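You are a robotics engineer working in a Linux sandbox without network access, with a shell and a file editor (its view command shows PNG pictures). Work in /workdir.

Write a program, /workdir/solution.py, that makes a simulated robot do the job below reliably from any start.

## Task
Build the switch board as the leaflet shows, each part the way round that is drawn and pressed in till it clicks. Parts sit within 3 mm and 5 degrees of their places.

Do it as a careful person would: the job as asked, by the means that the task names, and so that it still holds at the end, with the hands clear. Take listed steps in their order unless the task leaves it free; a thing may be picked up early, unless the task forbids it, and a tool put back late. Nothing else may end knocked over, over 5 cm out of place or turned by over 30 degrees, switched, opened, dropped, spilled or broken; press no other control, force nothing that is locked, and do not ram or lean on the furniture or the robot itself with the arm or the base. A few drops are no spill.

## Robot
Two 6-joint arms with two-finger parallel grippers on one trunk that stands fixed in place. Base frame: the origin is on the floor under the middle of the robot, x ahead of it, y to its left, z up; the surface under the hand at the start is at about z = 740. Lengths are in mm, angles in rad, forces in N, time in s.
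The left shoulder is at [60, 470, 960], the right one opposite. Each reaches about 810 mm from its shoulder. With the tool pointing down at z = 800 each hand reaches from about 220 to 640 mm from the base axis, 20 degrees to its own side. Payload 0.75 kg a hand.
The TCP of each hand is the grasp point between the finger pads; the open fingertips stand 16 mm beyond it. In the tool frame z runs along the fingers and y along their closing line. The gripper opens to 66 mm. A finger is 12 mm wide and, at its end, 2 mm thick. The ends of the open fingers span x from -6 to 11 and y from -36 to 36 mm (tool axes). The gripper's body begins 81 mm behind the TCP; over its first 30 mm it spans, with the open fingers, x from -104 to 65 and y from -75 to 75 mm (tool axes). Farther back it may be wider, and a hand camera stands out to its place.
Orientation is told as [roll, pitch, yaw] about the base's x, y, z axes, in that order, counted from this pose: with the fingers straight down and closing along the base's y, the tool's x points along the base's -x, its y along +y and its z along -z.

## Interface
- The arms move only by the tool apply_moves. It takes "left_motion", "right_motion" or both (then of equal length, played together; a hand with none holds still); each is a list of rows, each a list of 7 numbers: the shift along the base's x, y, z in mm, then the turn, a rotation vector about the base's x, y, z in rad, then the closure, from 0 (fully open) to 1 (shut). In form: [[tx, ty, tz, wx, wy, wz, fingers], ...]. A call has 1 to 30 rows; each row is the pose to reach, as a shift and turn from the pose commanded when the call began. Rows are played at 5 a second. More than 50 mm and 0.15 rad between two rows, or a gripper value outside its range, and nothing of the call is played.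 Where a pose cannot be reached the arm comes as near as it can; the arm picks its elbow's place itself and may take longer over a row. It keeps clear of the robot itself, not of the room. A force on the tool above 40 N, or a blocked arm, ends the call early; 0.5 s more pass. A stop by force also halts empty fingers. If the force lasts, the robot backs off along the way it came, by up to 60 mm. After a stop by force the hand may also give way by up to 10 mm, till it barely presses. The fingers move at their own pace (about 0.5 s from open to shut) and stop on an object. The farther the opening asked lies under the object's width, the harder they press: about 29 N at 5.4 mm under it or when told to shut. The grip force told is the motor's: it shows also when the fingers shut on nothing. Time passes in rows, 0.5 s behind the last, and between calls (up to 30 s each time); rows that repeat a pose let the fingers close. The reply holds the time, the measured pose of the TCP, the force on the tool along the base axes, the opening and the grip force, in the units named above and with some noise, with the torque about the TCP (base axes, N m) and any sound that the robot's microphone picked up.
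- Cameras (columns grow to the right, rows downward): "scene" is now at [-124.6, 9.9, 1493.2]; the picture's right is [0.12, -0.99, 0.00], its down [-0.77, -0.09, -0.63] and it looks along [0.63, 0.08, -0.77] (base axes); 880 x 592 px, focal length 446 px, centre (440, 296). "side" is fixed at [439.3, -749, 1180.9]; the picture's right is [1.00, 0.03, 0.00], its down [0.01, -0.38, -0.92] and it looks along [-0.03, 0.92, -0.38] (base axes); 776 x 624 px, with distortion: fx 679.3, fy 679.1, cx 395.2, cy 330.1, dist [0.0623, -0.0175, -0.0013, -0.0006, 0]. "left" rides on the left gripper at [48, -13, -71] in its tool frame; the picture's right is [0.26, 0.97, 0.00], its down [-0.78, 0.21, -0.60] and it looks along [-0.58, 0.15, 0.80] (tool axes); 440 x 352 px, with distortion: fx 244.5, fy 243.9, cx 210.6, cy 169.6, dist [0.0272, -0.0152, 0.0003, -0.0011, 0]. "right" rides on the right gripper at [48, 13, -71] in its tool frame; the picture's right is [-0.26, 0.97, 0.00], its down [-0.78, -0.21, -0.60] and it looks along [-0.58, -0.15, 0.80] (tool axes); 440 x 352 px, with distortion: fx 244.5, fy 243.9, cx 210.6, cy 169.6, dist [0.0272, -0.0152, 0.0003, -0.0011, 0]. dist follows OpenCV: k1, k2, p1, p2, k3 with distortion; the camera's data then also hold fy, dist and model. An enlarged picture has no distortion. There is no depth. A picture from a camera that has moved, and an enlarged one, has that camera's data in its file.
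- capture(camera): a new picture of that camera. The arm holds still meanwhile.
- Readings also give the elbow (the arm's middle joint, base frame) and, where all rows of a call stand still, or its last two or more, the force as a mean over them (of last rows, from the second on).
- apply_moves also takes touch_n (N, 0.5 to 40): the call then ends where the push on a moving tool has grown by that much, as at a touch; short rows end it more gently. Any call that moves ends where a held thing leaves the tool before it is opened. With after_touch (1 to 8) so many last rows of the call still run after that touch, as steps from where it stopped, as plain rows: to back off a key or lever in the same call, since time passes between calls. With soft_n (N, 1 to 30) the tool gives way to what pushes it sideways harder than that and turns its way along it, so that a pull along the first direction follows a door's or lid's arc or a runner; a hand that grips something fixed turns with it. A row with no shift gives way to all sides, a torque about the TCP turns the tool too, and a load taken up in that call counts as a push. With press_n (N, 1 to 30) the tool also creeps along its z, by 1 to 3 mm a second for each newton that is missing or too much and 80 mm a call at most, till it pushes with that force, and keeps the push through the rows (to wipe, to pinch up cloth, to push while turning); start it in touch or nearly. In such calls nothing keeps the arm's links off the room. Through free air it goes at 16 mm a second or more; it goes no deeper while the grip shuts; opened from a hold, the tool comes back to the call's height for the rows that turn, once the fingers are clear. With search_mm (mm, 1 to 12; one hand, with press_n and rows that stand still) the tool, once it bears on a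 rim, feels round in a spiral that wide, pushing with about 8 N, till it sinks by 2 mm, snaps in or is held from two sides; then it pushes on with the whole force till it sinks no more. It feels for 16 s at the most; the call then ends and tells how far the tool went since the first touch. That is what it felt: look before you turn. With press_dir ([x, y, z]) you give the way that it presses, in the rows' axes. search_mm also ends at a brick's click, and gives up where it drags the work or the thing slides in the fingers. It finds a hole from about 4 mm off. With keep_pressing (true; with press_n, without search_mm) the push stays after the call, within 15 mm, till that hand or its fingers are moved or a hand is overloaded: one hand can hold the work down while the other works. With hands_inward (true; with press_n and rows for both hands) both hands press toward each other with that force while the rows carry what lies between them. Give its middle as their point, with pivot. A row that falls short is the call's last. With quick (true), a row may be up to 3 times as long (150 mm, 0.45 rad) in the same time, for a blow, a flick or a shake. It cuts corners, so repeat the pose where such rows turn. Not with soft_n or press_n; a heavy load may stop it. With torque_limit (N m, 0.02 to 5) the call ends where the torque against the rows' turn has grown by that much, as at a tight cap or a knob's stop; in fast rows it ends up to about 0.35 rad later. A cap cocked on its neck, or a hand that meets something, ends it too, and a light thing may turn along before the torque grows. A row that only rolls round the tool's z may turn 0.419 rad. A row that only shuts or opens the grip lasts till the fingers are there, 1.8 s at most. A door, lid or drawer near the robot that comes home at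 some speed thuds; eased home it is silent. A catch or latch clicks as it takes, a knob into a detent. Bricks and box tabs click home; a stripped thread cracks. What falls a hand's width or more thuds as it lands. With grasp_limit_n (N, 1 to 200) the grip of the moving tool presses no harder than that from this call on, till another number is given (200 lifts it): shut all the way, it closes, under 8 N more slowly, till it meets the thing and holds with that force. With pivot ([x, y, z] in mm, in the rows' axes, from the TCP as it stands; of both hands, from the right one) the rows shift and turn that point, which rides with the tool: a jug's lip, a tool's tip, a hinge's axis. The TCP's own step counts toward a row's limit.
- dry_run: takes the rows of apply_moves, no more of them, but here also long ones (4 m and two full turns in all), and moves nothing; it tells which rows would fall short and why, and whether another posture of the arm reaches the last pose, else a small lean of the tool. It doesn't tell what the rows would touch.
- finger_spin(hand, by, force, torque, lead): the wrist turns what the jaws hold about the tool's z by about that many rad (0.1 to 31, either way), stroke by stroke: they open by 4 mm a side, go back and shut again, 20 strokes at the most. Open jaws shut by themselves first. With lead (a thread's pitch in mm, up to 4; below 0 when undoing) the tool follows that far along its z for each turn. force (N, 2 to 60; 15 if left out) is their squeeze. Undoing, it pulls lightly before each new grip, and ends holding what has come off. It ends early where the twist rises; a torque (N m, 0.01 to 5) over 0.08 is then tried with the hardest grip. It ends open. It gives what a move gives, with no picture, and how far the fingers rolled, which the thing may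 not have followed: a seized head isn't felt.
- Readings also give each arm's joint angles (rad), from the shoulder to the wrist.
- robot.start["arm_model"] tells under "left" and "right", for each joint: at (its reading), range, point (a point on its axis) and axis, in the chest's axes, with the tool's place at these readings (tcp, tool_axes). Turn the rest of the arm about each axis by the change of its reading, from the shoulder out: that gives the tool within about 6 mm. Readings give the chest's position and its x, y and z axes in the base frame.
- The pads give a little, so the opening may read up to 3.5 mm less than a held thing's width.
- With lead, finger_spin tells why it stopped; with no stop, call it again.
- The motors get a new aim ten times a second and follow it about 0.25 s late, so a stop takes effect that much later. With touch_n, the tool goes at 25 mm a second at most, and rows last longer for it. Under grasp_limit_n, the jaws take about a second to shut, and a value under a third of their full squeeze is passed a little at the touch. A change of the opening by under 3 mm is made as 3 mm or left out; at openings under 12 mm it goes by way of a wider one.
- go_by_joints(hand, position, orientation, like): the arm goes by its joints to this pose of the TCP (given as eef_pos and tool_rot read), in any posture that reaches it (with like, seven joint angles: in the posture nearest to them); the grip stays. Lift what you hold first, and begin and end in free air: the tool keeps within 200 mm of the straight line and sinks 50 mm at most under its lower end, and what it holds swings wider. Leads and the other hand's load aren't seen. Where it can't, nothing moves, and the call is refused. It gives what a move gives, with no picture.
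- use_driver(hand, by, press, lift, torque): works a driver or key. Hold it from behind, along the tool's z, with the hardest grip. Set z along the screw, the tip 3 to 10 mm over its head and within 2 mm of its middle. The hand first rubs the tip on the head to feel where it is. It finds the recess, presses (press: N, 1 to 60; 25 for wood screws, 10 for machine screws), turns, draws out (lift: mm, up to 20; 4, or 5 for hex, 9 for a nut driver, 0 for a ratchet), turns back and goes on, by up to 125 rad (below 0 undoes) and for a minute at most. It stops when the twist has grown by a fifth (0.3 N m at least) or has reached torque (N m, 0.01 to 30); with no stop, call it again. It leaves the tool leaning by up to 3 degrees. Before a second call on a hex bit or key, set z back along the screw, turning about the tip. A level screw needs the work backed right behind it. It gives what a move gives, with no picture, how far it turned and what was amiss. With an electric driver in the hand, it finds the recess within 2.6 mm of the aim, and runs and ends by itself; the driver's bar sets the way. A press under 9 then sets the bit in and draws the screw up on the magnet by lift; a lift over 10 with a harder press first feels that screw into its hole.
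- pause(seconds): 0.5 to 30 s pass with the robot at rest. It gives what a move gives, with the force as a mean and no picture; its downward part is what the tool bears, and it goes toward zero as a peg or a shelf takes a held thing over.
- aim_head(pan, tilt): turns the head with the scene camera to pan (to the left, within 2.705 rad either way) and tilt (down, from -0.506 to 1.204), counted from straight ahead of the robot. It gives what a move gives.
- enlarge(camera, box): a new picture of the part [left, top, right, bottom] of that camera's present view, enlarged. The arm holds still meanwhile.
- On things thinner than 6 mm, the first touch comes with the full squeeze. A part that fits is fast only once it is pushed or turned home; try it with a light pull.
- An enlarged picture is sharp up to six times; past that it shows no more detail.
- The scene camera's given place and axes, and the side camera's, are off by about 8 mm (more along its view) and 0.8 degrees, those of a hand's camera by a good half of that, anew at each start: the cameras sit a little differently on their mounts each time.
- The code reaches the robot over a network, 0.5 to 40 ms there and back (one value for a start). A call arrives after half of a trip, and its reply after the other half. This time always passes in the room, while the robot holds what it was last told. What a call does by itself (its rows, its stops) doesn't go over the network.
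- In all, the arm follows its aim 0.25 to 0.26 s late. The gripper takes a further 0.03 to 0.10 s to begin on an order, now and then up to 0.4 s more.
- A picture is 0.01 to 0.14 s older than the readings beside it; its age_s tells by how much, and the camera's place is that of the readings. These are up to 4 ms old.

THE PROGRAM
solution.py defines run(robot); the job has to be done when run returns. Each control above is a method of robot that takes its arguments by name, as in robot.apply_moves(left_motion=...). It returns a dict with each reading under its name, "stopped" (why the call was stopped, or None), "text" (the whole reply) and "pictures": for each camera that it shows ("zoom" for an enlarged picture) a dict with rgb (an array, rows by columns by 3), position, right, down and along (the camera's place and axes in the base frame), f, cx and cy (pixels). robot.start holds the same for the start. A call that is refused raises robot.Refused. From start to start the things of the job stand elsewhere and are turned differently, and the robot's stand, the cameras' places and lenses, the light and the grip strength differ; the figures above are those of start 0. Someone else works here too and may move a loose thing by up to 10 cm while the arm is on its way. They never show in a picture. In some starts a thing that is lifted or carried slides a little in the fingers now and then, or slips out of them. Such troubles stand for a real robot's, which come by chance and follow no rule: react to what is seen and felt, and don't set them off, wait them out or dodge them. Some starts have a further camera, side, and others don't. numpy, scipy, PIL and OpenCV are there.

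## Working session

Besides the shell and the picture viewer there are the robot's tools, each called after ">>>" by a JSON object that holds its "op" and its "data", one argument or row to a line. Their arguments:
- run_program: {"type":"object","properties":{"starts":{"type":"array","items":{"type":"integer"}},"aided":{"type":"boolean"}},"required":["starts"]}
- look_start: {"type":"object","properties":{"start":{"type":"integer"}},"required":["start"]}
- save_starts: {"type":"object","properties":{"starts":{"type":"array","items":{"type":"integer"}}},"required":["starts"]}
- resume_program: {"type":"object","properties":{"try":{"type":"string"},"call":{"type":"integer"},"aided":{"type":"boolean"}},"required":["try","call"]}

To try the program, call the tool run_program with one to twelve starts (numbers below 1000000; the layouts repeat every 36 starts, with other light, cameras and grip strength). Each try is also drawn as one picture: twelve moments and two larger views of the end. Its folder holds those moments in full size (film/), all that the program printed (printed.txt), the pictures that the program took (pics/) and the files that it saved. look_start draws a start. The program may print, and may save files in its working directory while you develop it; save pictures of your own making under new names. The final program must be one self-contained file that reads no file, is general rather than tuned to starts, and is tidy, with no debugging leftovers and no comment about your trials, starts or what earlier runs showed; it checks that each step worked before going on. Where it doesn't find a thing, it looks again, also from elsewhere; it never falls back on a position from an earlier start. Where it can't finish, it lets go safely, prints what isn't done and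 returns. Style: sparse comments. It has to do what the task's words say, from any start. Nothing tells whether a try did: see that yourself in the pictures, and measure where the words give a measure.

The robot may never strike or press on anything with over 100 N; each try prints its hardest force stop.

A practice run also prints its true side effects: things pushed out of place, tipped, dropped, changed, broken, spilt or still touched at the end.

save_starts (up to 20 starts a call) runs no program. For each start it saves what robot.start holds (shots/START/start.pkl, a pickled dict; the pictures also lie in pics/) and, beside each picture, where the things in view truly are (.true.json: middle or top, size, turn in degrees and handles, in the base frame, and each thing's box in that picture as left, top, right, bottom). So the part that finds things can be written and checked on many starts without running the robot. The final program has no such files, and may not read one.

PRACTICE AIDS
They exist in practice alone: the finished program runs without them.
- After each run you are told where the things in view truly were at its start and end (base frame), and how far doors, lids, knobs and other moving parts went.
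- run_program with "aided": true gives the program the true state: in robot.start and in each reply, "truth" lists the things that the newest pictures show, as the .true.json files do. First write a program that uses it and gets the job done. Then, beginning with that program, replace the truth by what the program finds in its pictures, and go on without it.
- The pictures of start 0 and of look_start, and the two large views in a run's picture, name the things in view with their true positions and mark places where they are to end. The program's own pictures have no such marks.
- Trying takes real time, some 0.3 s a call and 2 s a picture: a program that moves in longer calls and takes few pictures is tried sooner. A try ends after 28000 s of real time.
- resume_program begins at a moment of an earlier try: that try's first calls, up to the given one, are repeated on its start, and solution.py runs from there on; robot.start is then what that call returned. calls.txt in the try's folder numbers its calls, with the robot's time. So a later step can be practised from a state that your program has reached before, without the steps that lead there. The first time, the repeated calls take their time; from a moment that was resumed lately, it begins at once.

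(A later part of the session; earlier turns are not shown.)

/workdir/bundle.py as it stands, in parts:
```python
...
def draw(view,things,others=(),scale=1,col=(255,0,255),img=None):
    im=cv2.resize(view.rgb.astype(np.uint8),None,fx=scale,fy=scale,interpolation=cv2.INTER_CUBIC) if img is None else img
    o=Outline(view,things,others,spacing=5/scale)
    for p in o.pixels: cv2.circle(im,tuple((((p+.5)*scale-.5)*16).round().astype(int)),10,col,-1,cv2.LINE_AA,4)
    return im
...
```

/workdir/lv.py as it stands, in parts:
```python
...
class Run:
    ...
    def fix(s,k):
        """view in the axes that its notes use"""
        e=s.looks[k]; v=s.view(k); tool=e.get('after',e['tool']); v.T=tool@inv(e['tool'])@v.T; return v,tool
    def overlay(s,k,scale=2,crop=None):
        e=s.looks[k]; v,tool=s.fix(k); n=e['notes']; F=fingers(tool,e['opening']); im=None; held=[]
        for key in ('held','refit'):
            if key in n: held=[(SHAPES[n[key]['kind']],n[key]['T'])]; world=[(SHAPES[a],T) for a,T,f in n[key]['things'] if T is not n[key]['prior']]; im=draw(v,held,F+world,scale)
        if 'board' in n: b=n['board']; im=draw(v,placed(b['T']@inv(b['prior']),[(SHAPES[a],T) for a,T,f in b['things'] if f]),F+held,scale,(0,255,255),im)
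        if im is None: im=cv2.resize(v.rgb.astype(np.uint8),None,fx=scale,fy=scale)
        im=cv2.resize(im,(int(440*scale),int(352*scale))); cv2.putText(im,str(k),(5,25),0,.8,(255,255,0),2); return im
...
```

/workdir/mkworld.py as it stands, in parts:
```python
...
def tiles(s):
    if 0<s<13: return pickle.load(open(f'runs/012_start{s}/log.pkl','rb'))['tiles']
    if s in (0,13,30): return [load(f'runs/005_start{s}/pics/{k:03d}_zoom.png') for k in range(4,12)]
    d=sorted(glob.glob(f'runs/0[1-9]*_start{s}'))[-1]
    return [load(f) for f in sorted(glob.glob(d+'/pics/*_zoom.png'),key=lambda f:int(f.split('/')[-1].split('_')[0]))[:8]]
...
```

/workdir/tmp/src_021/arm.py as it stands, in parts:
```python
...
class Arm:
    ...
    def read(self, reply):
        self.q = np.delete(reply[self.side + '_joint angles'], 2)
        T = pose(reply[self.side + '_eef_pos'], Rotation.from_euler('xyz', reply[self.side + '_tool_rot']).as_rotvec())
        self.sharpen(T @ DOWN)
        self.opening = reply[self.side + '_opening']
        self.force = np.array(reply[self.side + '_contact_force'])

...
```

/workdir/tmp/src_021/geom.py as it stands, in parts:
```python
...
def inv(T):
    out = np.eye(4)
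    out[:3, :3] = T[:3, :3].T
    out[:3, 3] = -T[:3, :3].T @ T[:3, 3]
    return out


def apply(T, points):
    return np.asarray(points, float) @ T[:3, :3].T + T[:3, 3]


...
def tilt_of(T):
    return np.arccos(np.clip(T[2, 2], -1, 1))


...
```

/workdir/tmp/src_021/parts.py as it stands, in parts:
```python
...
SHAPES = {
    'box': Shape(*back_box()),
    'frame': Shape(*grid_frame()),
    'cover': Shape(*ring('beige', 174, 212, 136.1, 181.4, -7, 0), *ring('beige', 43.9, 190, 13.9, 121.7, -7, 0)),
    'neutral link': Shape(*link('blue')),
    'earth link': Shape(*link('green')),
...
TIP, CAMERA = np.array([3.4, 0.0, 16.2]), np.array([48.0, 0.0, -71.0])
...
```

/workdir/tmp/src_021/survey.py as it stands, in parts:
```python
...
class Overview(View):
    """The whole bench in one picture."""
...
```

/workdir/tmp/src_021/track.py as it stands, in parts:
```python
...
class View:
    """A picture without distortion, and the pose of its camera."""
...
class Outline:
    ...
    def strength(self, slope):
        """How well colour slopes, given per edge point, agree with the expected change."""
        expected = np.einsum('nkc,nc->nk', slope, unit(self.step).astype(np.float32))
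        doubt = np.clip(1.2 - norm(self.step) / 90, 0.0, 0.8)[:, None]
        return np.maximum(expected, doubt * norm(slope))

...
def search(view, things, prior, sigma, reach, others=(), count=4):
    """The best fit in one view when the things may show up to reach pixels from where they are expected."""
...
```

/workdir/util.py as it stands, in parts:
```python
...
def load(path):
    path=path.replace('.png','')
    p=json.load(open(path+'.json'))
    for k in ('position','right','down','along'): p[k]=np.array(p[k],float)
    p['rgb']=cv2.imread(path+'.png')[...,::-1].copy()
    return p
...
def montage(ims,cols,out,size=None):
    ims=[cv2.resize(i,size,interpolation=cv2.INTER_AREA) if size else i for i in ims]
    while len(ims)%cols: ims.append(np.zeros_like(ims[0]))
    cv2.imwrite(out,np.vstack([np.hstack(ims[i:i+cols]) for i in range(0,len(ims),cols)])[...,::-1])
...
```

```bash
cd /workdir && export OMP_NUM_THREADS=1 OPENBLAS_NUM_THREADS=1; cat > an46.py <<'E'
from lv import *
np.set_printoptions(precision=3,suppress=True,linewidth=220)
L=pickle.load(open(f'runs/{sys.argv[1]}/log.pkl','rb')); t0,t1=map(float,sys.argv[2:4]); t=0
for e in L:
    t=e.get('time',t)
    if t0<=t<=t1 and 'aim' in e:
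        tip=apply(e['tool'],TIP)
        print(round(t),e['tag'][:3],'sh' if 'shift' in e else 'fo',tip.round(1),'q',e['q'][:3],'aim-q',(1000*(e['aim']-e['q'])).round().astype(int),'F',e['force'].round().astype(int), ('S',e['shift'],'exp',e['expected'].round(1),'got',e['got'].round(1)).__repr__().replace('array','').replace("'",'').replace('(','').replace(')','').replace(',','') if 'shift' in e else e['push'][2])
    elif t0<=t<=t1 and 'note' in e: print('   ',e['note'])
E
python3 an46.py 021_start46 600 640 | sed 's/  */ /g'; python3 an46.py 021_start46 740 790 | sed 's/  */ /g'
```

```text
 refit
601 pic fo [ 417.2 -359.5 777.8] q [-0.228 0.522 2.344] aim-q [-7 9 -8 3 11 -8] F [-8 3 7] 0
601 pic sh [ 417. -360.3 775.4] q [-0.232 0.533 2.34 ] aim-q [ -3 4 -5 9 10 -18] F [-6 3 8] S [-0.25 -0.75 -3.25] exp [-0.4 -1.1 -4.1] got [-0.2 -0.8 -2.4]
601 pic sh [ 417. -360.6 771.4] q [-0.234 0.548 2.337] aim-q [-2 -2 -5 4 11 -6] F [-7 2 7] S [-0.25 -0.25 -3.5 ] exp [-0.4 -0.2 -3.9] got [-0. -0.3 -4. ]
601 pic sh [ 416.7 -360.5 768.5] q [-0.234 0.56 2.334] aim-q [ 0 -2 -4 7 10 -4] F [-7 2 8] S [-0.25 0.5 -3. ] exp [-0.3 0.1 -2.8] got [-0.3 0.1 -2.9]
601 pic sh [ 416.8 -360.7 767. ] q [-0.234 0.566 2.333] aim-q [ 0 0 -7 3 10 -4] F [-6 3 9] S [ 0. 0. -2.] exp [ 0. -0. -1.9] got [ 0.2 -0.1 -1.5]
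601 pic sh [ 416.6 -360.5 764.3] q [-0.234 0.577 2.331] aim-q [-1 -5 -6 -1 10 2] F [-6 2 8] S [ 0. -0.25 -1.75] exp [-0.1 0.1 -1.9] got [-0.2 0.2 -2.7]
601 pic fo [ 415.5 -360. 786.7] q [-0.236 0.492 2.353] aim-q [ -1 -37 1 -10 9 16] F [ 7 -3 -12] 0
601 ins fo [643.9 3. 846.8] q [0.813 1.125 0.673] aim-q [ 3 -5 -18 -10 -10 10] F [-16 -18 5] 0
 held
620 ins fo [646.8 4. 832.6] q [0.81 1.167 0.635] aim-q [ -2 -23 10 -9 -13 14] F [-17 -18 6] 0
 board
622 ins sh [646.9 3.6 831.2] q [0.811 1.169 0.638] aim-q [ 4 -22 9 -7 -10 5] F [5 6 3] S [-3.5 2. -2.25] exp [-1.6 -0.1 -3.9] got [-0.4 -0.2 -2.4]
622 ins sh [646.4 4.2 829.3] q [0.812 1.171 0.644] aim-q [ 2 -21 9 -7 -11 9] F [4 5 3] S [-0.75 -0.25 -5. ] exp [-1.1 0.1 -4.1] got [-0.4 0.6 -1.9]
622 ins sh [645.5 3.2 824.5] q [0.812 1.173 0.655] aim-q [ 3 -22 0 -4 -8 2] F [6 6 1] S [-0.5 -0.25 -2.5 ] exp [-0.8 -0.4 -3.6] got [-1. -1.1 -4.9]
622 ins sh [645.1 3.1 819.5] q [0.812 1.18 0.656] aim-q [ 2 -14 -16 0 -3 -4] F [-17 -19 5] S [ 1. 0.5 -4.5] exp [ 0.2 0.5 -1.8] got [-0.4 -0.1 -5. ]
622 ins sh [645.4 3.7 815.9] q [0.812 1.191 0.646] aim-q [ 2 -14 -11 -2 -4 1] F [-17 -18 5] S [ 0.5 0.25 -3.25] exp [ 0.6 0.7 -1.9] got [ 0.2 0.7 -3.6]
622 ins sh [645.8 4.1 814.4] q [0.812 1.197 0.64 ] aim-q [ 1 -15 -4 -6 -8 7] F [-12 -13 7] S [ 0. -0.25 -3.5 ] exp [ 0.1 0. -1.8] got [ 0.4 0.4 -1.4]
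622 ins sh [646.3 4.1 813.8] q [0.812 1.201 0.635] aim-q [ 2 -13 -2 -7 -10 7] F [-17 -19 8] S [-0.25 0.5 -2.5 ] exp [ 0.1 -0. -1.8] got [ 0.6 -0.1 -0.7]
622 ins sh [646.7 4. 813. ] q [0.812 1.205 0.627] aim-q [ 3 -13 -5 -6 -9 3] F [-24 -28 9] S [0.5 0.5 0.25] exp [ 0. 0. -1.7] got [ 0.4 -0.1 -0.7]
622 ins sh [646.8 4.2 813.1] q [0.811 1.206 0.627] aim-q [ 3 -8 -13 -4 -6 -1] F [-21 -26 8] S [ 0.5 0.25 -0.5 ] exp [ 0. 0.2 -1.7] got [0.1 0.2 0.1]
622 ins fo [644.3 2.5 813.6] q [0.812 1.2 0.623] aim-q [ -1 -76 12 -12 -3 -1] F [ 6 5 -12] 0
622 set fo [643.7 3. 841.6] q [0.812 1.147 0.632] aim-q [ 0 -64 -18 14 17 -22] F [19 24 -8] 0
622 sur fo [ 282.8 -600.9 1029.5] q [-0.605 -0.341 1.967] aim-q [ -7 -31 8 5 5 -13] F [11 -6 3] 0
 world
622 pre fo [617.1 36.5 833.7] q [0.702 0.926 0.972] aim-q [ -1 -9 -12 16 0 -18] F [-13 13 4] 0
 held
750 ins fo [646.6 -16.4 833.5] q [0.802 1.15 0.642] aim-q [ 4 -5 -20 -1 8 -4] F [-18 -21 5] 0
 board
753 ins sh [647.1 -15.9 831.3] q [0.802 1.159 0.63 ] aim-q [ 2 -13 -7 -1 0 -2] F [-18 -20 4] S [ 0.75 -0.25 -2.5 ] exp [-0.1 -0.1 -4. ] got [ 0.1 0.4 -2.9]
753 ins sh [647.5 -15.7 828.9] q [0.803 1.166 0.628] aim-q [ 1 -15 9 -6 -10 6] F [2 2 5] S [-0.5 -0.75 -7. ] exp [-0.1 -0.5 -4. ] got [ 0.4 0.2 -2.4]
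753 ins sh [646.6 -15.7 824.5] q [0.804 1.169 0.635] aim-q [ 2 -15 2 -5 -6 3] F [-6 -6 4] S [-1. 0.5 -3. ] exp [-0.5 -0.6 -3.6] got [-0.9 0.1 -4.3]
753 ins sh [646.7 -16.3 823.2] q [0.803 1.17 0.637] aim-q [ -3 -10 -8 0 -7 -2] F [-13 -12 5] S [ 2.75 -2. 0. ] exp [ 0.4 -0.8 -1.9] got [ 0.1 -0.7 -1.3]
753 ins sh [647.1 -16.4 821. ] q [0.802 1.174 0.635] aim-q [ -2 -14 -4 -4 -7 3] F [-8 -7 5] S [ 0.25 -0.5 -2. ] exp [ 0.3 -0. -1.7] got [ 0.3 -0.1 -2.2]
753 ins sh [647.4 -17.1 818.2] q [0.801 1.179 0.635] aim-q [ -2 -20 8 -9 -11 11] F [-12 -12 6] S [-0.25 -0.75 -2.25] exp [ 0.1 -0. -1.8] got [ 0.4 -0.7 -2.8]
753 ins sh [648. -16.7 818.2] q [0.801 1.18 0.636] aim-q [ -2 -18 6 2 -9 0] F [6 8 4] S [-0.5 0.5 -2. ] exp [-0.1 -0. -1.7] got [0.7 0.4 0. ]
753 ins sh [648.1 -16.7 818.1] q [0.801 1.18 0.639] aim-q [-3 -9 -4 6 -8 -4] F [-12 -10 7] S [ 1.25 -0.5 -2.5 ] exp [ 0.1 0.2 -1.8] got [ 0.2 0.1 -0.1]
753 ins fo [648.4 -16.4 817.6] q [0.802 1.182 0.639] aim-q [-3 -6 2 11 -1 -1] F [11 16 7] -2.5
753 ins fo [648.3 -16.4 817.6] q [0.802 1.181 0.64 ] aim-q [-2 3 -5 7 2 2] F [1 6 9] -4.5
753 ins fo [648.3 -16.3 817.8] q [0.803 1.186 0.63 ] aim-q [ -4 -15 0 -5 -15 8] F [-22 -20 7] 0.0
 held
764 ins fo [645.5 -19.6 822.9] q [0.803 1.166 0.642] aim-q [ -4 -65 -9 5 0 -2] F [ 1 2 -9] 0
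764 ins fo [649. -13. 839.7] q [0.803 1.16 0.607] aim-q [ -3 -45 13 -6 -8 7] F [-6 -5 -5] 0
 board
768 ins sh [650. -12.9 840.8] q [0.803 1.161 0.605] aim-q [ 1 -40 20 -14 -19 16] F [ 9 10 -2] S [-2. 1. -9.] exp [-0.3 -0.5 -5. ] got [0.4 0.6 0.2]
768 ins sh [649.8 -13.3 837.9] q [0.803 1.162 0.614] aim-q [ 3 -41 10 -7 -11 7] F [14 16 -2] S [-1. 0.25 -3.25] exp [-1. -0.7 -5.7] got [-0.2 -0.3 -2.9]
768 ins sh [647.1 -15.7 823.8] q [0.804 1.166 0.65 ] aim-q [ 2 -42 -16 4 -3 -9] F [16 18 -5] S [-0.5 -0.5 -6.25] exp [-0.8 -0.3 -5.6] got [ -2.9 -2.5 -14.2]
768 ins sh [647.5 -15.2 824.7] q [0.804 1.166 0.649] aim-q [ 2 -31 -9 -2 -8 -1] F [ 6 7 -2] S [ 0. 0.5 -5.5] exp [0.3 0.7 0.6] got [0.5 0.5 1. ]
768 ins sh [647.6 -15.2 824.9] q [0.803 1.164 0.652] aim-q [ 3 -27 -11 -3 -7 1] F [-10 -12 1] S [ 0. 0. -1.5] exp [0.1 0.7 0.2] got [0.1 0. 0.2]
768 ins fo [646.1 -15.6 818.3] q [0.805 1.166 0.673] aim-q [ 1 -5 -25 21 11 -24] F [ 8 8 -1] -2.5
768 ins sh [645.5 -15.6 820. ] q [0.805 1.164 0.667] aim-q [ 2 0 -24 5 4 -10] F [-18 -20 5] S [-0.25 0.75 -0.5 ] exp [-0.2 0.2 -1.8] got [-0.8 -0. 1.6]
768 ins sh [645.2 -15.1 819.6] q [0.806 1.166 0.666] aim-q [ 1 -11 0 -3 -5 1] F [5 6 2] S [-1.5 -0.75 -1.25] exp [-0.2 -0.1 -1.7] got [-0.3 0.5 -0.4]
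768 ins fo [645.1 -15.1 819.3] q [0.807 1.165 0.669] aim-q [ 2 2 -6 9 5 -4] F [-1 -1 6] -4.5
768 ins fo [646.2 -15.3 821.2] q [0.806 1.166 0.664] aim-q [ 3 -12 -5 -3 -6 -2] F [5 5 2] 0.0
 held
779 ins fo [644.2 -17.3 827.4] q [0.807 1.148 0.671] aim-q [ 2 -61 -5 1 1 -9] F [ 6 6 -9] 0
779 ins fo [649.1 -14.7 843.6] q [0.801 1.143 0.629] aim-q [ -1 4 -14 4 9 -8] F [-18 -20 3] 0
 board
783 ins sh [647. -18.8 834. ] q [0.801 1.146 0.647] aim-q [ 3 -21 -9 0 -3 -4] F [12 12 -2] S [-3. 1. 1.] exp [-1.6 -1.1 -4.1] got [ -2.9 -4.4 -10.8]
783 ins sh [649.5 -14. 841.7] q [0.803 1.158 0.604] aim-q [ 4 4 -10 -3 6 5] F [-19 -22 4] S [ 1.25 3.5 -4.25] exp [ 1. 3. -4.] got [2.8 5.1 7.8]
783 ins sh [649.6 -13.9 841.5] q [0.803 1.159 0.602] aim-q [ 0 -19 13 -6 -5 8] F [3 2 2] S [ 0.25 -2. 1. ] exp [-1.3 -1.7 -4.4] got [ 0.1 0.1 -0.2]
783 ins fo [647.2 -16.7 831.4] q [0.803 1.166 0.613] aim-q [ 0 -11 -6 -5 -5 4] F [-14 -16 4] -2.5
783 ins sh [647.2 -16.7 831.4] q [0.803 1.166 0.613] aim-q [ 0 -9 -11 -3 -3 1] F [-14 -16 5] S [0.25 0.25 0.25] exp [-0.1 -0.1 -1.8] got [-0. 0.1 0. ]
783 ins sh [647.3 -16.6 831.3] q [0.803 1.167 0.612] aim-q [ -2 -10 -4 -7 -8 6] F [-12 -12 4] S [ 0.5 -1. -1.75] exp [-0. -0.1 -1.9] got [ 0. 0.1 -0.1]
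783 ins fo [644.5 -19.4 820. ] q [0.803 1.171 0.634] aim-q [ -2 -3 -25 7 6 -11] F [4 3 2] -4.5
783 ins sh [644.4 -19.3 819.6] q [0.805 1.172 0.637] aim-q [ -2 -8 -19 14 5 -8] F [13 14 4] S [-0.75 0. 0. ] exp [-0. 0.1 -1.8] got [ 0. 0. -0.3]
783 ins sh [644.4 -19.3 819.6] q [0.804 1.171 0.639] aim-q [ -4 -8 -18 14 3 -8] F [10 13 3] S [ 0.75 -1. -0.25] exp [-0. 0. -1.8] got [ 0. -0.1 0. ]
783 ins fo [644.6 -19.7 819.8] q [0.805 1.171 0.641] aim-q [ -3 -11 -12 9 0 -15] F [6 8 3] 0.0
```

```bash
cd /workdir && grep -c "left the tool\|has left the fingers" runs/0{14,16,17,18,19,20,21}_*/printed.txt | grep -v ":0"; echo; grep -c "^CARRY" runs/0{14,16,17,18,19,20,21}_*/printed.txt | sed 's/runs.//; s/.printed.txt//' | tr '\n' ' '; echo; grep -c "thud" runs/0{14,16,17,18,19,20,21}_*/printed.txt | grep -v ":0"; python3 - <<'E'
import glob,re
for f in sorted(glob.glob('runs/0[12][019]_*/printed.txt')):
    L=open(f).read().splitlines(); out=[]; first=False; n=0
    for l in L:
        if l.startswith('CARRY'): first=True; c=l
        if l.startswith('  held') and first:
            first=False; n+=1
            v=[float(x) for x in re.search(r'\[(.*)\]',l)[1].split()]
            if (v[0]**2+v[2]**2)**.5>2: out.append((c.split()[1],v[0],v[2],v[4]))
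    if n: print(f[5:16],n,out)
E
```

```text
runs/014_start1/printed.txt:1
runs/020_start10/printed.txt:7

014_start0:31 014_start1:34 014_start3:32 014_start7:33 016_start14:14 016_start15:14 016_start16:12 016_start17:15 016_start18:16 016_start19:15 016_start20:15 016_start21:14 017_start7:0 018_start7:0 019_start0:2 019_start1:4 019_start22:17 019_start23:5 019_start24:5 019_start25:7 019_start26:3 019_start27:7 019_start28:19 019_start29:3 019_start3:17 019_start7:5 020_start10:31 020_start14:31 020_start22:24 020_start31:25 020_start32:26 020_start33:23 020_start34:27 020_start35:23 021_start38:20 021_start41:11 021_start42:14 021_start44:9 021_start46:19 021_start49:11 021_start50:13 021_start60:11 
runs/020_start10/printed.txt:1
019_start0/ 2 []
019_start1/ 4 []
019_start22 16 [('earth', -9.2, -3.1, 9.6)]
019_start23 5 [('neutral', -0.1, 3.7, -0.6)]
019_start24 3 [('neutral', -1.6, 1.6, 1.8)]
019_start25 7 [('neutral', 0.9, 2.5, 0.3)]
019_start26 3 []
019_start27 6 []
019_start28 18 [('switch', -1.8, 1.5, 0.5)]
019_start29 3 []
019_start3/ 17 [('frame', -2.5, 0.0, -0.3), ('regulator', 1.7, 4.7, 1.6), ('switch', 2.0, -0.4, 0.0), ('switch', 0.1, 4.6, 1.4)]
019_start7/ 5 []
020_start10 26 [('neutral', 2.3, 2.3, 3.4), ('switch', -2.0, 1.2, -3.3), ('switch', 3.1, -2.7, 0.5), ('switch', 3.0, -2.6, 1.0), ('switch', 3.3, -2.6, 0.7), ('fuse', 2.4, -2.1, 1.8)]
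020_start14 28 [('outlet', -0.3, 3.7, 0.0), ('switch', 1.8, 1.5, 3.7), ('fuse', 0.6, 3.8, -0.9)]
020_start22 23 [('switch', -1.9, 0.7, 0.0), ('fuse', 1.6, -1.3, 4.8)]
020_start31 25 [('outlet', -2.0, 0.1, 0.1), ('fuse', -0.2, -3.1, 1.2)]
020_start32 26 [('fuse', 0.9, -1.8, 0.8)]
020_start33 23 [('regulator', 1.3, 3.8, 0.4), ('fuse', 0.8, -2.0, 0.4)]
020_start34 27 [('frame', 1.8, 1.5, -0.0)]
020_start35 22 [('regulator', 2.0, 1.8, 3.1), ('switch', 1.7, 4.0, 0.9), ('switch', -1.2, 5.1, 0.8)]
021_start38 4 []
021_start41 4 [('fuse', 0.8, -2.9, -1.4)]
021_start42 4 []
021_start44 2 [('switch', -1.2, 4.0, -0.6)]
021_start46 16 [('fuse', 1.2, -4.4, -14.0)]
021_start49 11 []
021_start50 13 [('earth', -0.2, 2.0, 2.0)]
021_start60 11 []
```

```bash
cd /workdir && grep -n -B14 -A3 "left the tool\|has left the fingers" runs/014_start1/printed.txt | cut -c1-200 | grep -v "left_\|right_"; grep -n -B16 -A1 "SETBACK.*left the tool" runs/020_start10/printed.txt | cut -c1-200 | grep -v "left_\|right_\|locate" | head -40; grep -n "left the tool" runs/016*/calls.txt runs/019*/calls.txt | head; head -5 runs/021_start46/calls.txt | cut -c1-200
```

```text
747-  held 0.41 79 [12.5 -0.6  8.2  2.2  3.6  0.3] open 21.8
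748-  board 0.53 733 [ 0.6  0.4  0.7  0.2  0.  -0.1]
749-   line [-5.9 -3.5 25.5 -0.2  0.9  0.4]
750-   line [-5.8 -3.1 25.1 -0.2  0.8  0.1]
751-   line [-5.6 -3.  25.1 -0.1  0.7  0.2]
752-   line [-5.  -3.  25.   0.1  0.5  0.4]
753-   line [-4.9 -2.8 25.   0.2  0.5  0.5]
754-   line [-4.8 -2.7 24.9  0.2  0.5  0.5]
755-  down (0, -1.2) [-5.  -1.6 24.6  0.5  0.9  0.7] low 11.2
756-  down (0, -1.2) [-5.3 -1.4 24.5  0.3  0.9  0.3] low 11.2
757-  down (0, -1.2) [-5.3 -1.5 24.3  0.1  0.8  0.1] low 11.2
758-  held 0.39 64 [ 4.  -0.5 -0.1  0.9 14.9 -0.2] open 21.8
759-  board 0.57 631 [ 1.2  1.3 -0.2  0.3  0.1 -0.1]
760-  there [-14.4  -3.1  31.8  -0.3  15.7   0.3]
761:SETBACK stopped in row 5 (left hand): the held thing left the tool; the commanded pose is now the measured one
762-survey: missing [] box [494. 142.]
763-CARRY switch left cost 0.71 w 44 tilt -48 tip [ 0.  0. 25.] spare 27,155 FINAL t 1383.5
764-locate left 0.37 343 11 [-2.7 -1.3 -5.6] [ 0.6  0.9 -0.1]
289-  held 0.45 [-1.2  0.   0.4  0.1  0.3  0.2] open 20.6
290-  there (0, 0) [ 0.2  0.4  9.8 -0.1  0.8 -0.2] low 9.5 True
291- press left tilt 44 spare 31
293- fit switch 0.92 [ 0.   0.  -0.5  0.   0.  -0. ]
294-  push 4 [-1.5 -0.7  2.1  0.   0.2 -0.3] [-2.8  1.3  0.9]
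295-  push 8 [ 0.3  1.2  1.6  0.3  0.7 -0.1] [-14.5   8.1   9.9]
296-  push 12 [-2.4  1.8  1.5  0.4  1.1 -0.4] [15.2 -8.4  6.5]
297-    heard: snap
298-  push 15 [-4.5  2.   1.2  0.4  1.3 -0.5] [14.1 -6.4 17.9]
299-STEP switch [ 45.  -33.8]
300-CARRY switch right cost 7.22 w 49 tilt 62 tip [ 4.  6. 25.] spare 140,4 FINAL t 987.4
302- fit switch 0.62 [ 1.6 -0.4 -1.4  0.7 -0.6  1.5]
303- at grip [-0.5  0.3 -0.3 -0.   0.1 -0.1]
304- opening 48.0 of 49.0
305:SETBACK stopped in row 13 (right hand): the held thing left the tool; the commanded pose is now the measured one
--
375-  held 0.51 [ 1.6 -0.1 -2.7  0.4 -4.1  0.2] open 47.2
376- set down [ 0.6  0.3  1.   0.1 -0.1  0.4]
377-survey: missing [] box [599.  21.]
378-CARRY switch right cost 7.32 w 49 tilt 62 tip [-4. -6. 25.] spare 46,4 FINAL t 1287.8
380- fit switch 0.64 [-0.2 -0.3 -0.2 -0.   0.   0.2]
381- at grip [ 0.   0.3 -0.4 -0.8  0.4 -0.3]
382- opening 48.0 of 49.0
384-  held 0.53 [ 3.3 -0.4 -2.6  0.8  0.7 -0.7] open 48.0
385-  board 0.58 544 [ 0.7 -0.5  0.3 -0.1  0.1  0.1]
386-   sink [ 0.6  1.  11.1]
387-   sink [ 1.2  0.8 10.6]
388-   sink [ 1.6  1.1 10.5]
389-   sink [ 2.2 -3.   4.7]
390:SETBACK stopped in row 2 (right hand): the held thing left the tool; the commanded pose is now the measured one
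391-STEP switch [-45.   56.2]
--
614-   sink [ 0.3 -1.5 -inf]
615-   sink [ 0.2 -1.7 -inf]
616-  push 4.5 [-0.8 -2.8 10.9  1.8 -0.8  0.5]
617-   sink [-0.9 -2.9 -inf]
618-   sink [-0.9 -3.  -inf]
619-  push 0 [-0.9 -3.  10.7  1.7 -0.8  0.4]
620-  held 0.52 [-1.3  0.8  2.9  1.   0.8 -3.8] open 47.2
621-  there (0, 0) [ 1.4 -1.5  9.7 -1.5 -3.7  1.3] low 7.4 False
1 5.0 s apply_moves
2 8.2 s apply_moves
3 9.3 s aim_head
4 9.3 s capture
5 9.3 s enlarge
```

```bash
cd /workdir && export OMP_NUM_THREADS=1 OPENBLAS_NUM_THREADS=1; grep -h "found\|DROP" runs/021_start{38,41,42,44}/printed.txt | grep -v "found \[\]" | sed 's/np.float64//' | cut -c1-150 | uniq | head -70; cat > an47.py <<'E'
from lv import *
R=Run(sys.argv[1]); ims=[]
ks=[e['k'] for e in R.looks if 'around' in e['notes']][:10]
for k in ks:
    n=R.looks[k]['notes']['around']; tiles=[load(R.looks[j]['file']) for j in range(k-3,k+1)]
    v=Overview(tiles,n['tool']@n['mount']@inv(View(tiles[0]).told))
    im=v.small.astype(np.uint8).copy(); im2=im.copy(); im2[v.bare]=(255,200,255); ims.append(cv2.addWeighted(im,.75,im2,.25,0))
montage(ims,2,'tmp/m.png')
E
python3 an47.py 021_start41
```

```text
  found [('neutral link', (0.15), [457.0, -394.0, 751.0], 0)]
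  found [('neutral link', (0.25), [458.0, -393.0, 751.0], 0)]
  found [('neutral link', (0.18), [458.0, -395.0, 751.0], 0)]
  found [('neutral link', (0.38), [458.0, -394.0, 751.0], 0)]
  found [('neutral link', (0.15), [415.0, 104.0, 746.0], 25)]
  found [('neutral link', (0.14), [458.0, -393.0, 751.0], 0)]
  found [('neutral link', (0.23), [458.0, -393.0, 751.0], 0)]
  found [('neutral link', (0.19), [457.0, -394.0, 751.0], 0)]
  found [('neutral link', (0.38), [458.0, -394.0, 751.0], 0)]
  found [('neutral link', (0.15), [457.0, -394.0, 751.0], 0)]
  found [('neutral link', (0.23), [459.0, -393.0, 751.0], 0)]
  found [('neutral link', (0.19), [458.0, -395.0, 751.0], 0)]
  found [('neutral link', (0.38), [458.0, -394.0, 751.0], 0)]
DROP 0.8 [466.3  52.3 850.4]
  found [('regulator', (0.48), [419.0, 53.0, 761.0], 81), ('neon', np.float64(0.69), [405.0, 132.0, 755.0], 0), ('neutral link', np.float64(0.38), [45
DROP 0.88 [492.9  58.6 847.5]
  found [('switch', (0.36), [435.0, 50.0, 757.0], 81), ('neutral link', np.float64(0.38), [458.0, -394.0, 751.0], 0)]
  found [('neutral link', (0.38), [458.0, -394.0, 751.0], 0)]
DROP 0.95 [580.2 -57.3 856.5]
  found [('switch', (0.38), [436.0, 50.0, 755.0], 81), ('neutral link', np.float64(0.38), [458.0, -394.0, 751.0], 0), ('fuse base', np.float64(0.23), 
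  found [('neutral link', (0.38), [458.0, -394.0, 751.0], 0), ('fuse base', np.float64(0.22), [506.0, 27.0, 818.0], 93)]
  found [('neutral link', (0.38), [458.0, -394.0, 751.0], 0), ('fuse base', np.float64(0.22), [505.0, 27.0, 819.0], 93)]
  found [('neutral link', (0.38), [458.0, -394.0, 751.0], 0), ('fuse base', np.float64(0.24), [505.0, 27.0, 820.0], 93)]
  found [('neutral link', (0.38), [458.0, -394.0, 751.0], 0)]
  found [('neutral link', (0.16), [386.0, 88.0, 751.0], 0)]
  found [('neutral link', (0.34), [388.0, 90.0, 751.0], 0)]
  found [('neutral link', (0.17), [386.0, 87.0, 751.0], 0)]
  found [('neutral link', (0.34), [388.0, 90.0, 751.0], 0)]
  found [('neutral link', (0.17), [368.0, 416.0, 746.0], 19)]
  found [('neutral link', (0.16), [386.0, 87.0, 751.0], 0)]
  found [('neutral link', (0.15), [306.0, -107.0, 747.0], 16)]
  found [('neutral link', (0.34), [388.0, 90.0, 751.0], 0)]
DROP 0.9 [465.2  90.4 851.3]
  found [('neutral link', (0.29), [388.0, 90.0, 751.0], 0)]
  found [('regulator', (0.43), [460.0, 93.0, 816.0], 0), ('neutral link', np.float64(0.18), [387.0, 91.0, 751.0], 0)]
DROP 0.42 [380.   45.8 845.6]
  found [('switch', (0.58), [379.0, 46.0, 756.0], 0), ('neutral link', np.float64(0.26), [388.0, 90.0, 751.0], 0)]
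DROP 0.26 [ 367.7 -154.4  847.8]
  found [('neutral link', (0.26), [388.0, 90.0, 751.0], 0), ('fuse base', np.float64(0.36), [387.0, -91.0, 750.0], 84)]
  found [('neutral link', (0.26), [388.0, 90.0, 751.0], 0), ('fuse base', np.float64(0.37), [387.0, -91.0, 750.0], 84)]
DROP 0.88 [519.   16.8 856.1]
  found [('neutral link', (0.26), [388.0, 90.0, 751.0], 0), ('fuse carrier', np.float64(0.2), [568.0, -155.0, 748.0], 19)]
  found [('neutral link', (0.26), [388.0, 90.0, 751.0], 0)]
DROP 0.85 [461.1   6.3 851.7]
  found [('neutral link', (0.25), [388.0, 90.0, 751.0], 0), ('knob', np.float64(0.23), [489.0, 4.0, 766.0], 70)]
  found [('neutral link', (0.26), [388.0, 90.0, 751.0], 0), ('knob', np.float64(0.22), [489.0, 4.0, 766.0], 71), ('fuse carrier', np.float64(0.14), [5
  found [('neutral link', (0.26), [388.0, 90.0, 751.0], 0)]
  found [('neutral link', (0.26), [388.0, 90.0, 751.0], 0), ('knob', np.float64(0.38), [445.0, -45.0, 810.0], 95)]
  found [('fuse carrier', (0.16), [511.0, 305.0, 749.0], 15)]
  found [('fuse carrier', (0.24), [499.0, 269.0, 749.0], 12)]
  found [('fuse carrier', (0.24), [528.0, 270.0, 750.0], 0)]
  found [('fuse carrier', (0.2), [478.0, -318.0, 755.0], 17)]
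  found [('fuse carrier', (0.27), [569.0, -161.0, 750.0], 0)]
  found [('fuse carrier', (0.34), [486.0, -161.0, 747.0], 10)]
  found [('neutral link', (0.26), [388.0, 90.0, 751.0], 0), ('fuse carrier', np.float64(0.14), [577.0, -157.0, 751.0], 12)]
  found [('neutral link', (0.19), [324.0, 225.0, 757.0], 0)]
  found [('neutral link', (0.23), [323.0, 221.0, 751.0], 0)]
  found [('neutral link', (0.16), [323.0, 216.0, 756.0], 11)]
  found [('neutral link', (0.41), [324.0, 222.0, 751.0], 0)]
  found [('neutral link', (0.18), [324.0, 221.0, 751.0], 0)]
  found [('neutral link', (0.22), [323.0, 221.0, 751.0], 0)]
  found [('neutral link', (0.16), [444.0, -112.0, 739.0], 26)]
  found [('neutral link', (0.41), [324.0, 222.0, 751.0], 0)]
  found [('neutral link', (0.19), [324.0, 225.0, 758.0], 0)]
  found [('neutral link', (0.21), [324.0, 221.0, 751.0], 0)]
  found [('neutral link', (0.15), [325.0, 230.0, 751.0], 0)]
  found [('neutral link', (0.15), [332.0, 221.0, 753.0], 154)]
  found [('neutral link', (0.4), [324.0, 222.0, 751.0], 0)]
DROP 0.51 [479.7 316.8 850.2]
  found [('regulator', (0.6), [444.0, 329.0, 760.0], 0), ('neutral link', np.float64(0.41), [324.0, 222.0, 751.0], 0)]
```

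View /workdir/tmp/m.png

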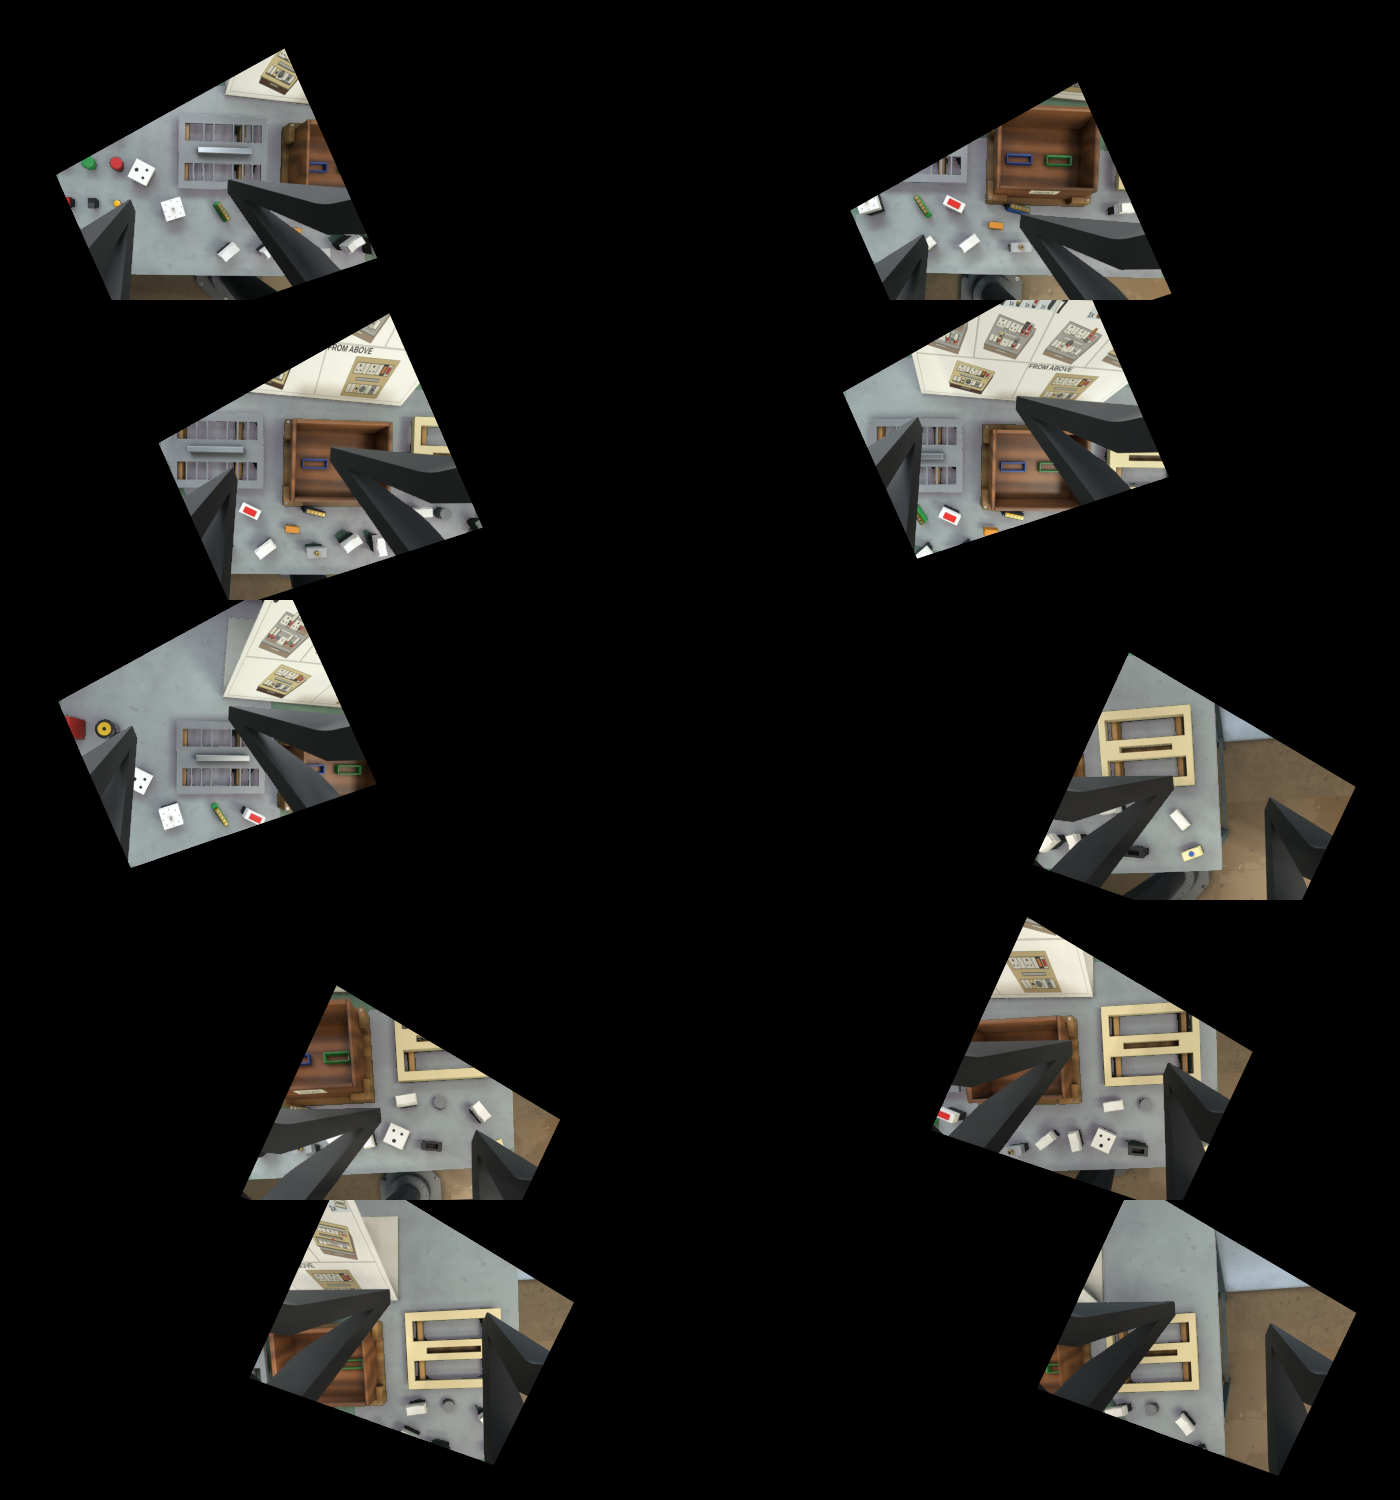

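```bash
cd /workdir && export OMP_NUM_THREADS=1 OPENBLAS_NUM_THREADS=1; cat > an48.py <<'E'
from lv import *
ims=[]
for name in sys.argv[1:]:
    R=Run(name); n=0
    for e in R.looks:
        r=e['notes'].get('refit')
        if r and tilt_of(r['prior'])>.1 and e['tag']=='pick' and n<5:
            n+=1; v,tool=R.fix(e['k']); im=R.overlay(e['k'],1); im=draw(v,[(SHAPES[r['kind']],r['prior'])],[],1,(0,255,255),im); cv2.putText(im,f"{name[-2:]} {r['kind']} {r['score']:.2f} t{e['time']:.0f}",(60,25),0,.6,(255,255,0),2); ims.append(im)
montage(ims,4,'tmp/m.png')
E
python3 an48.py 021_start38 021_start41 021_start42 021_start44 021_start46
```

```text
(no output)
```

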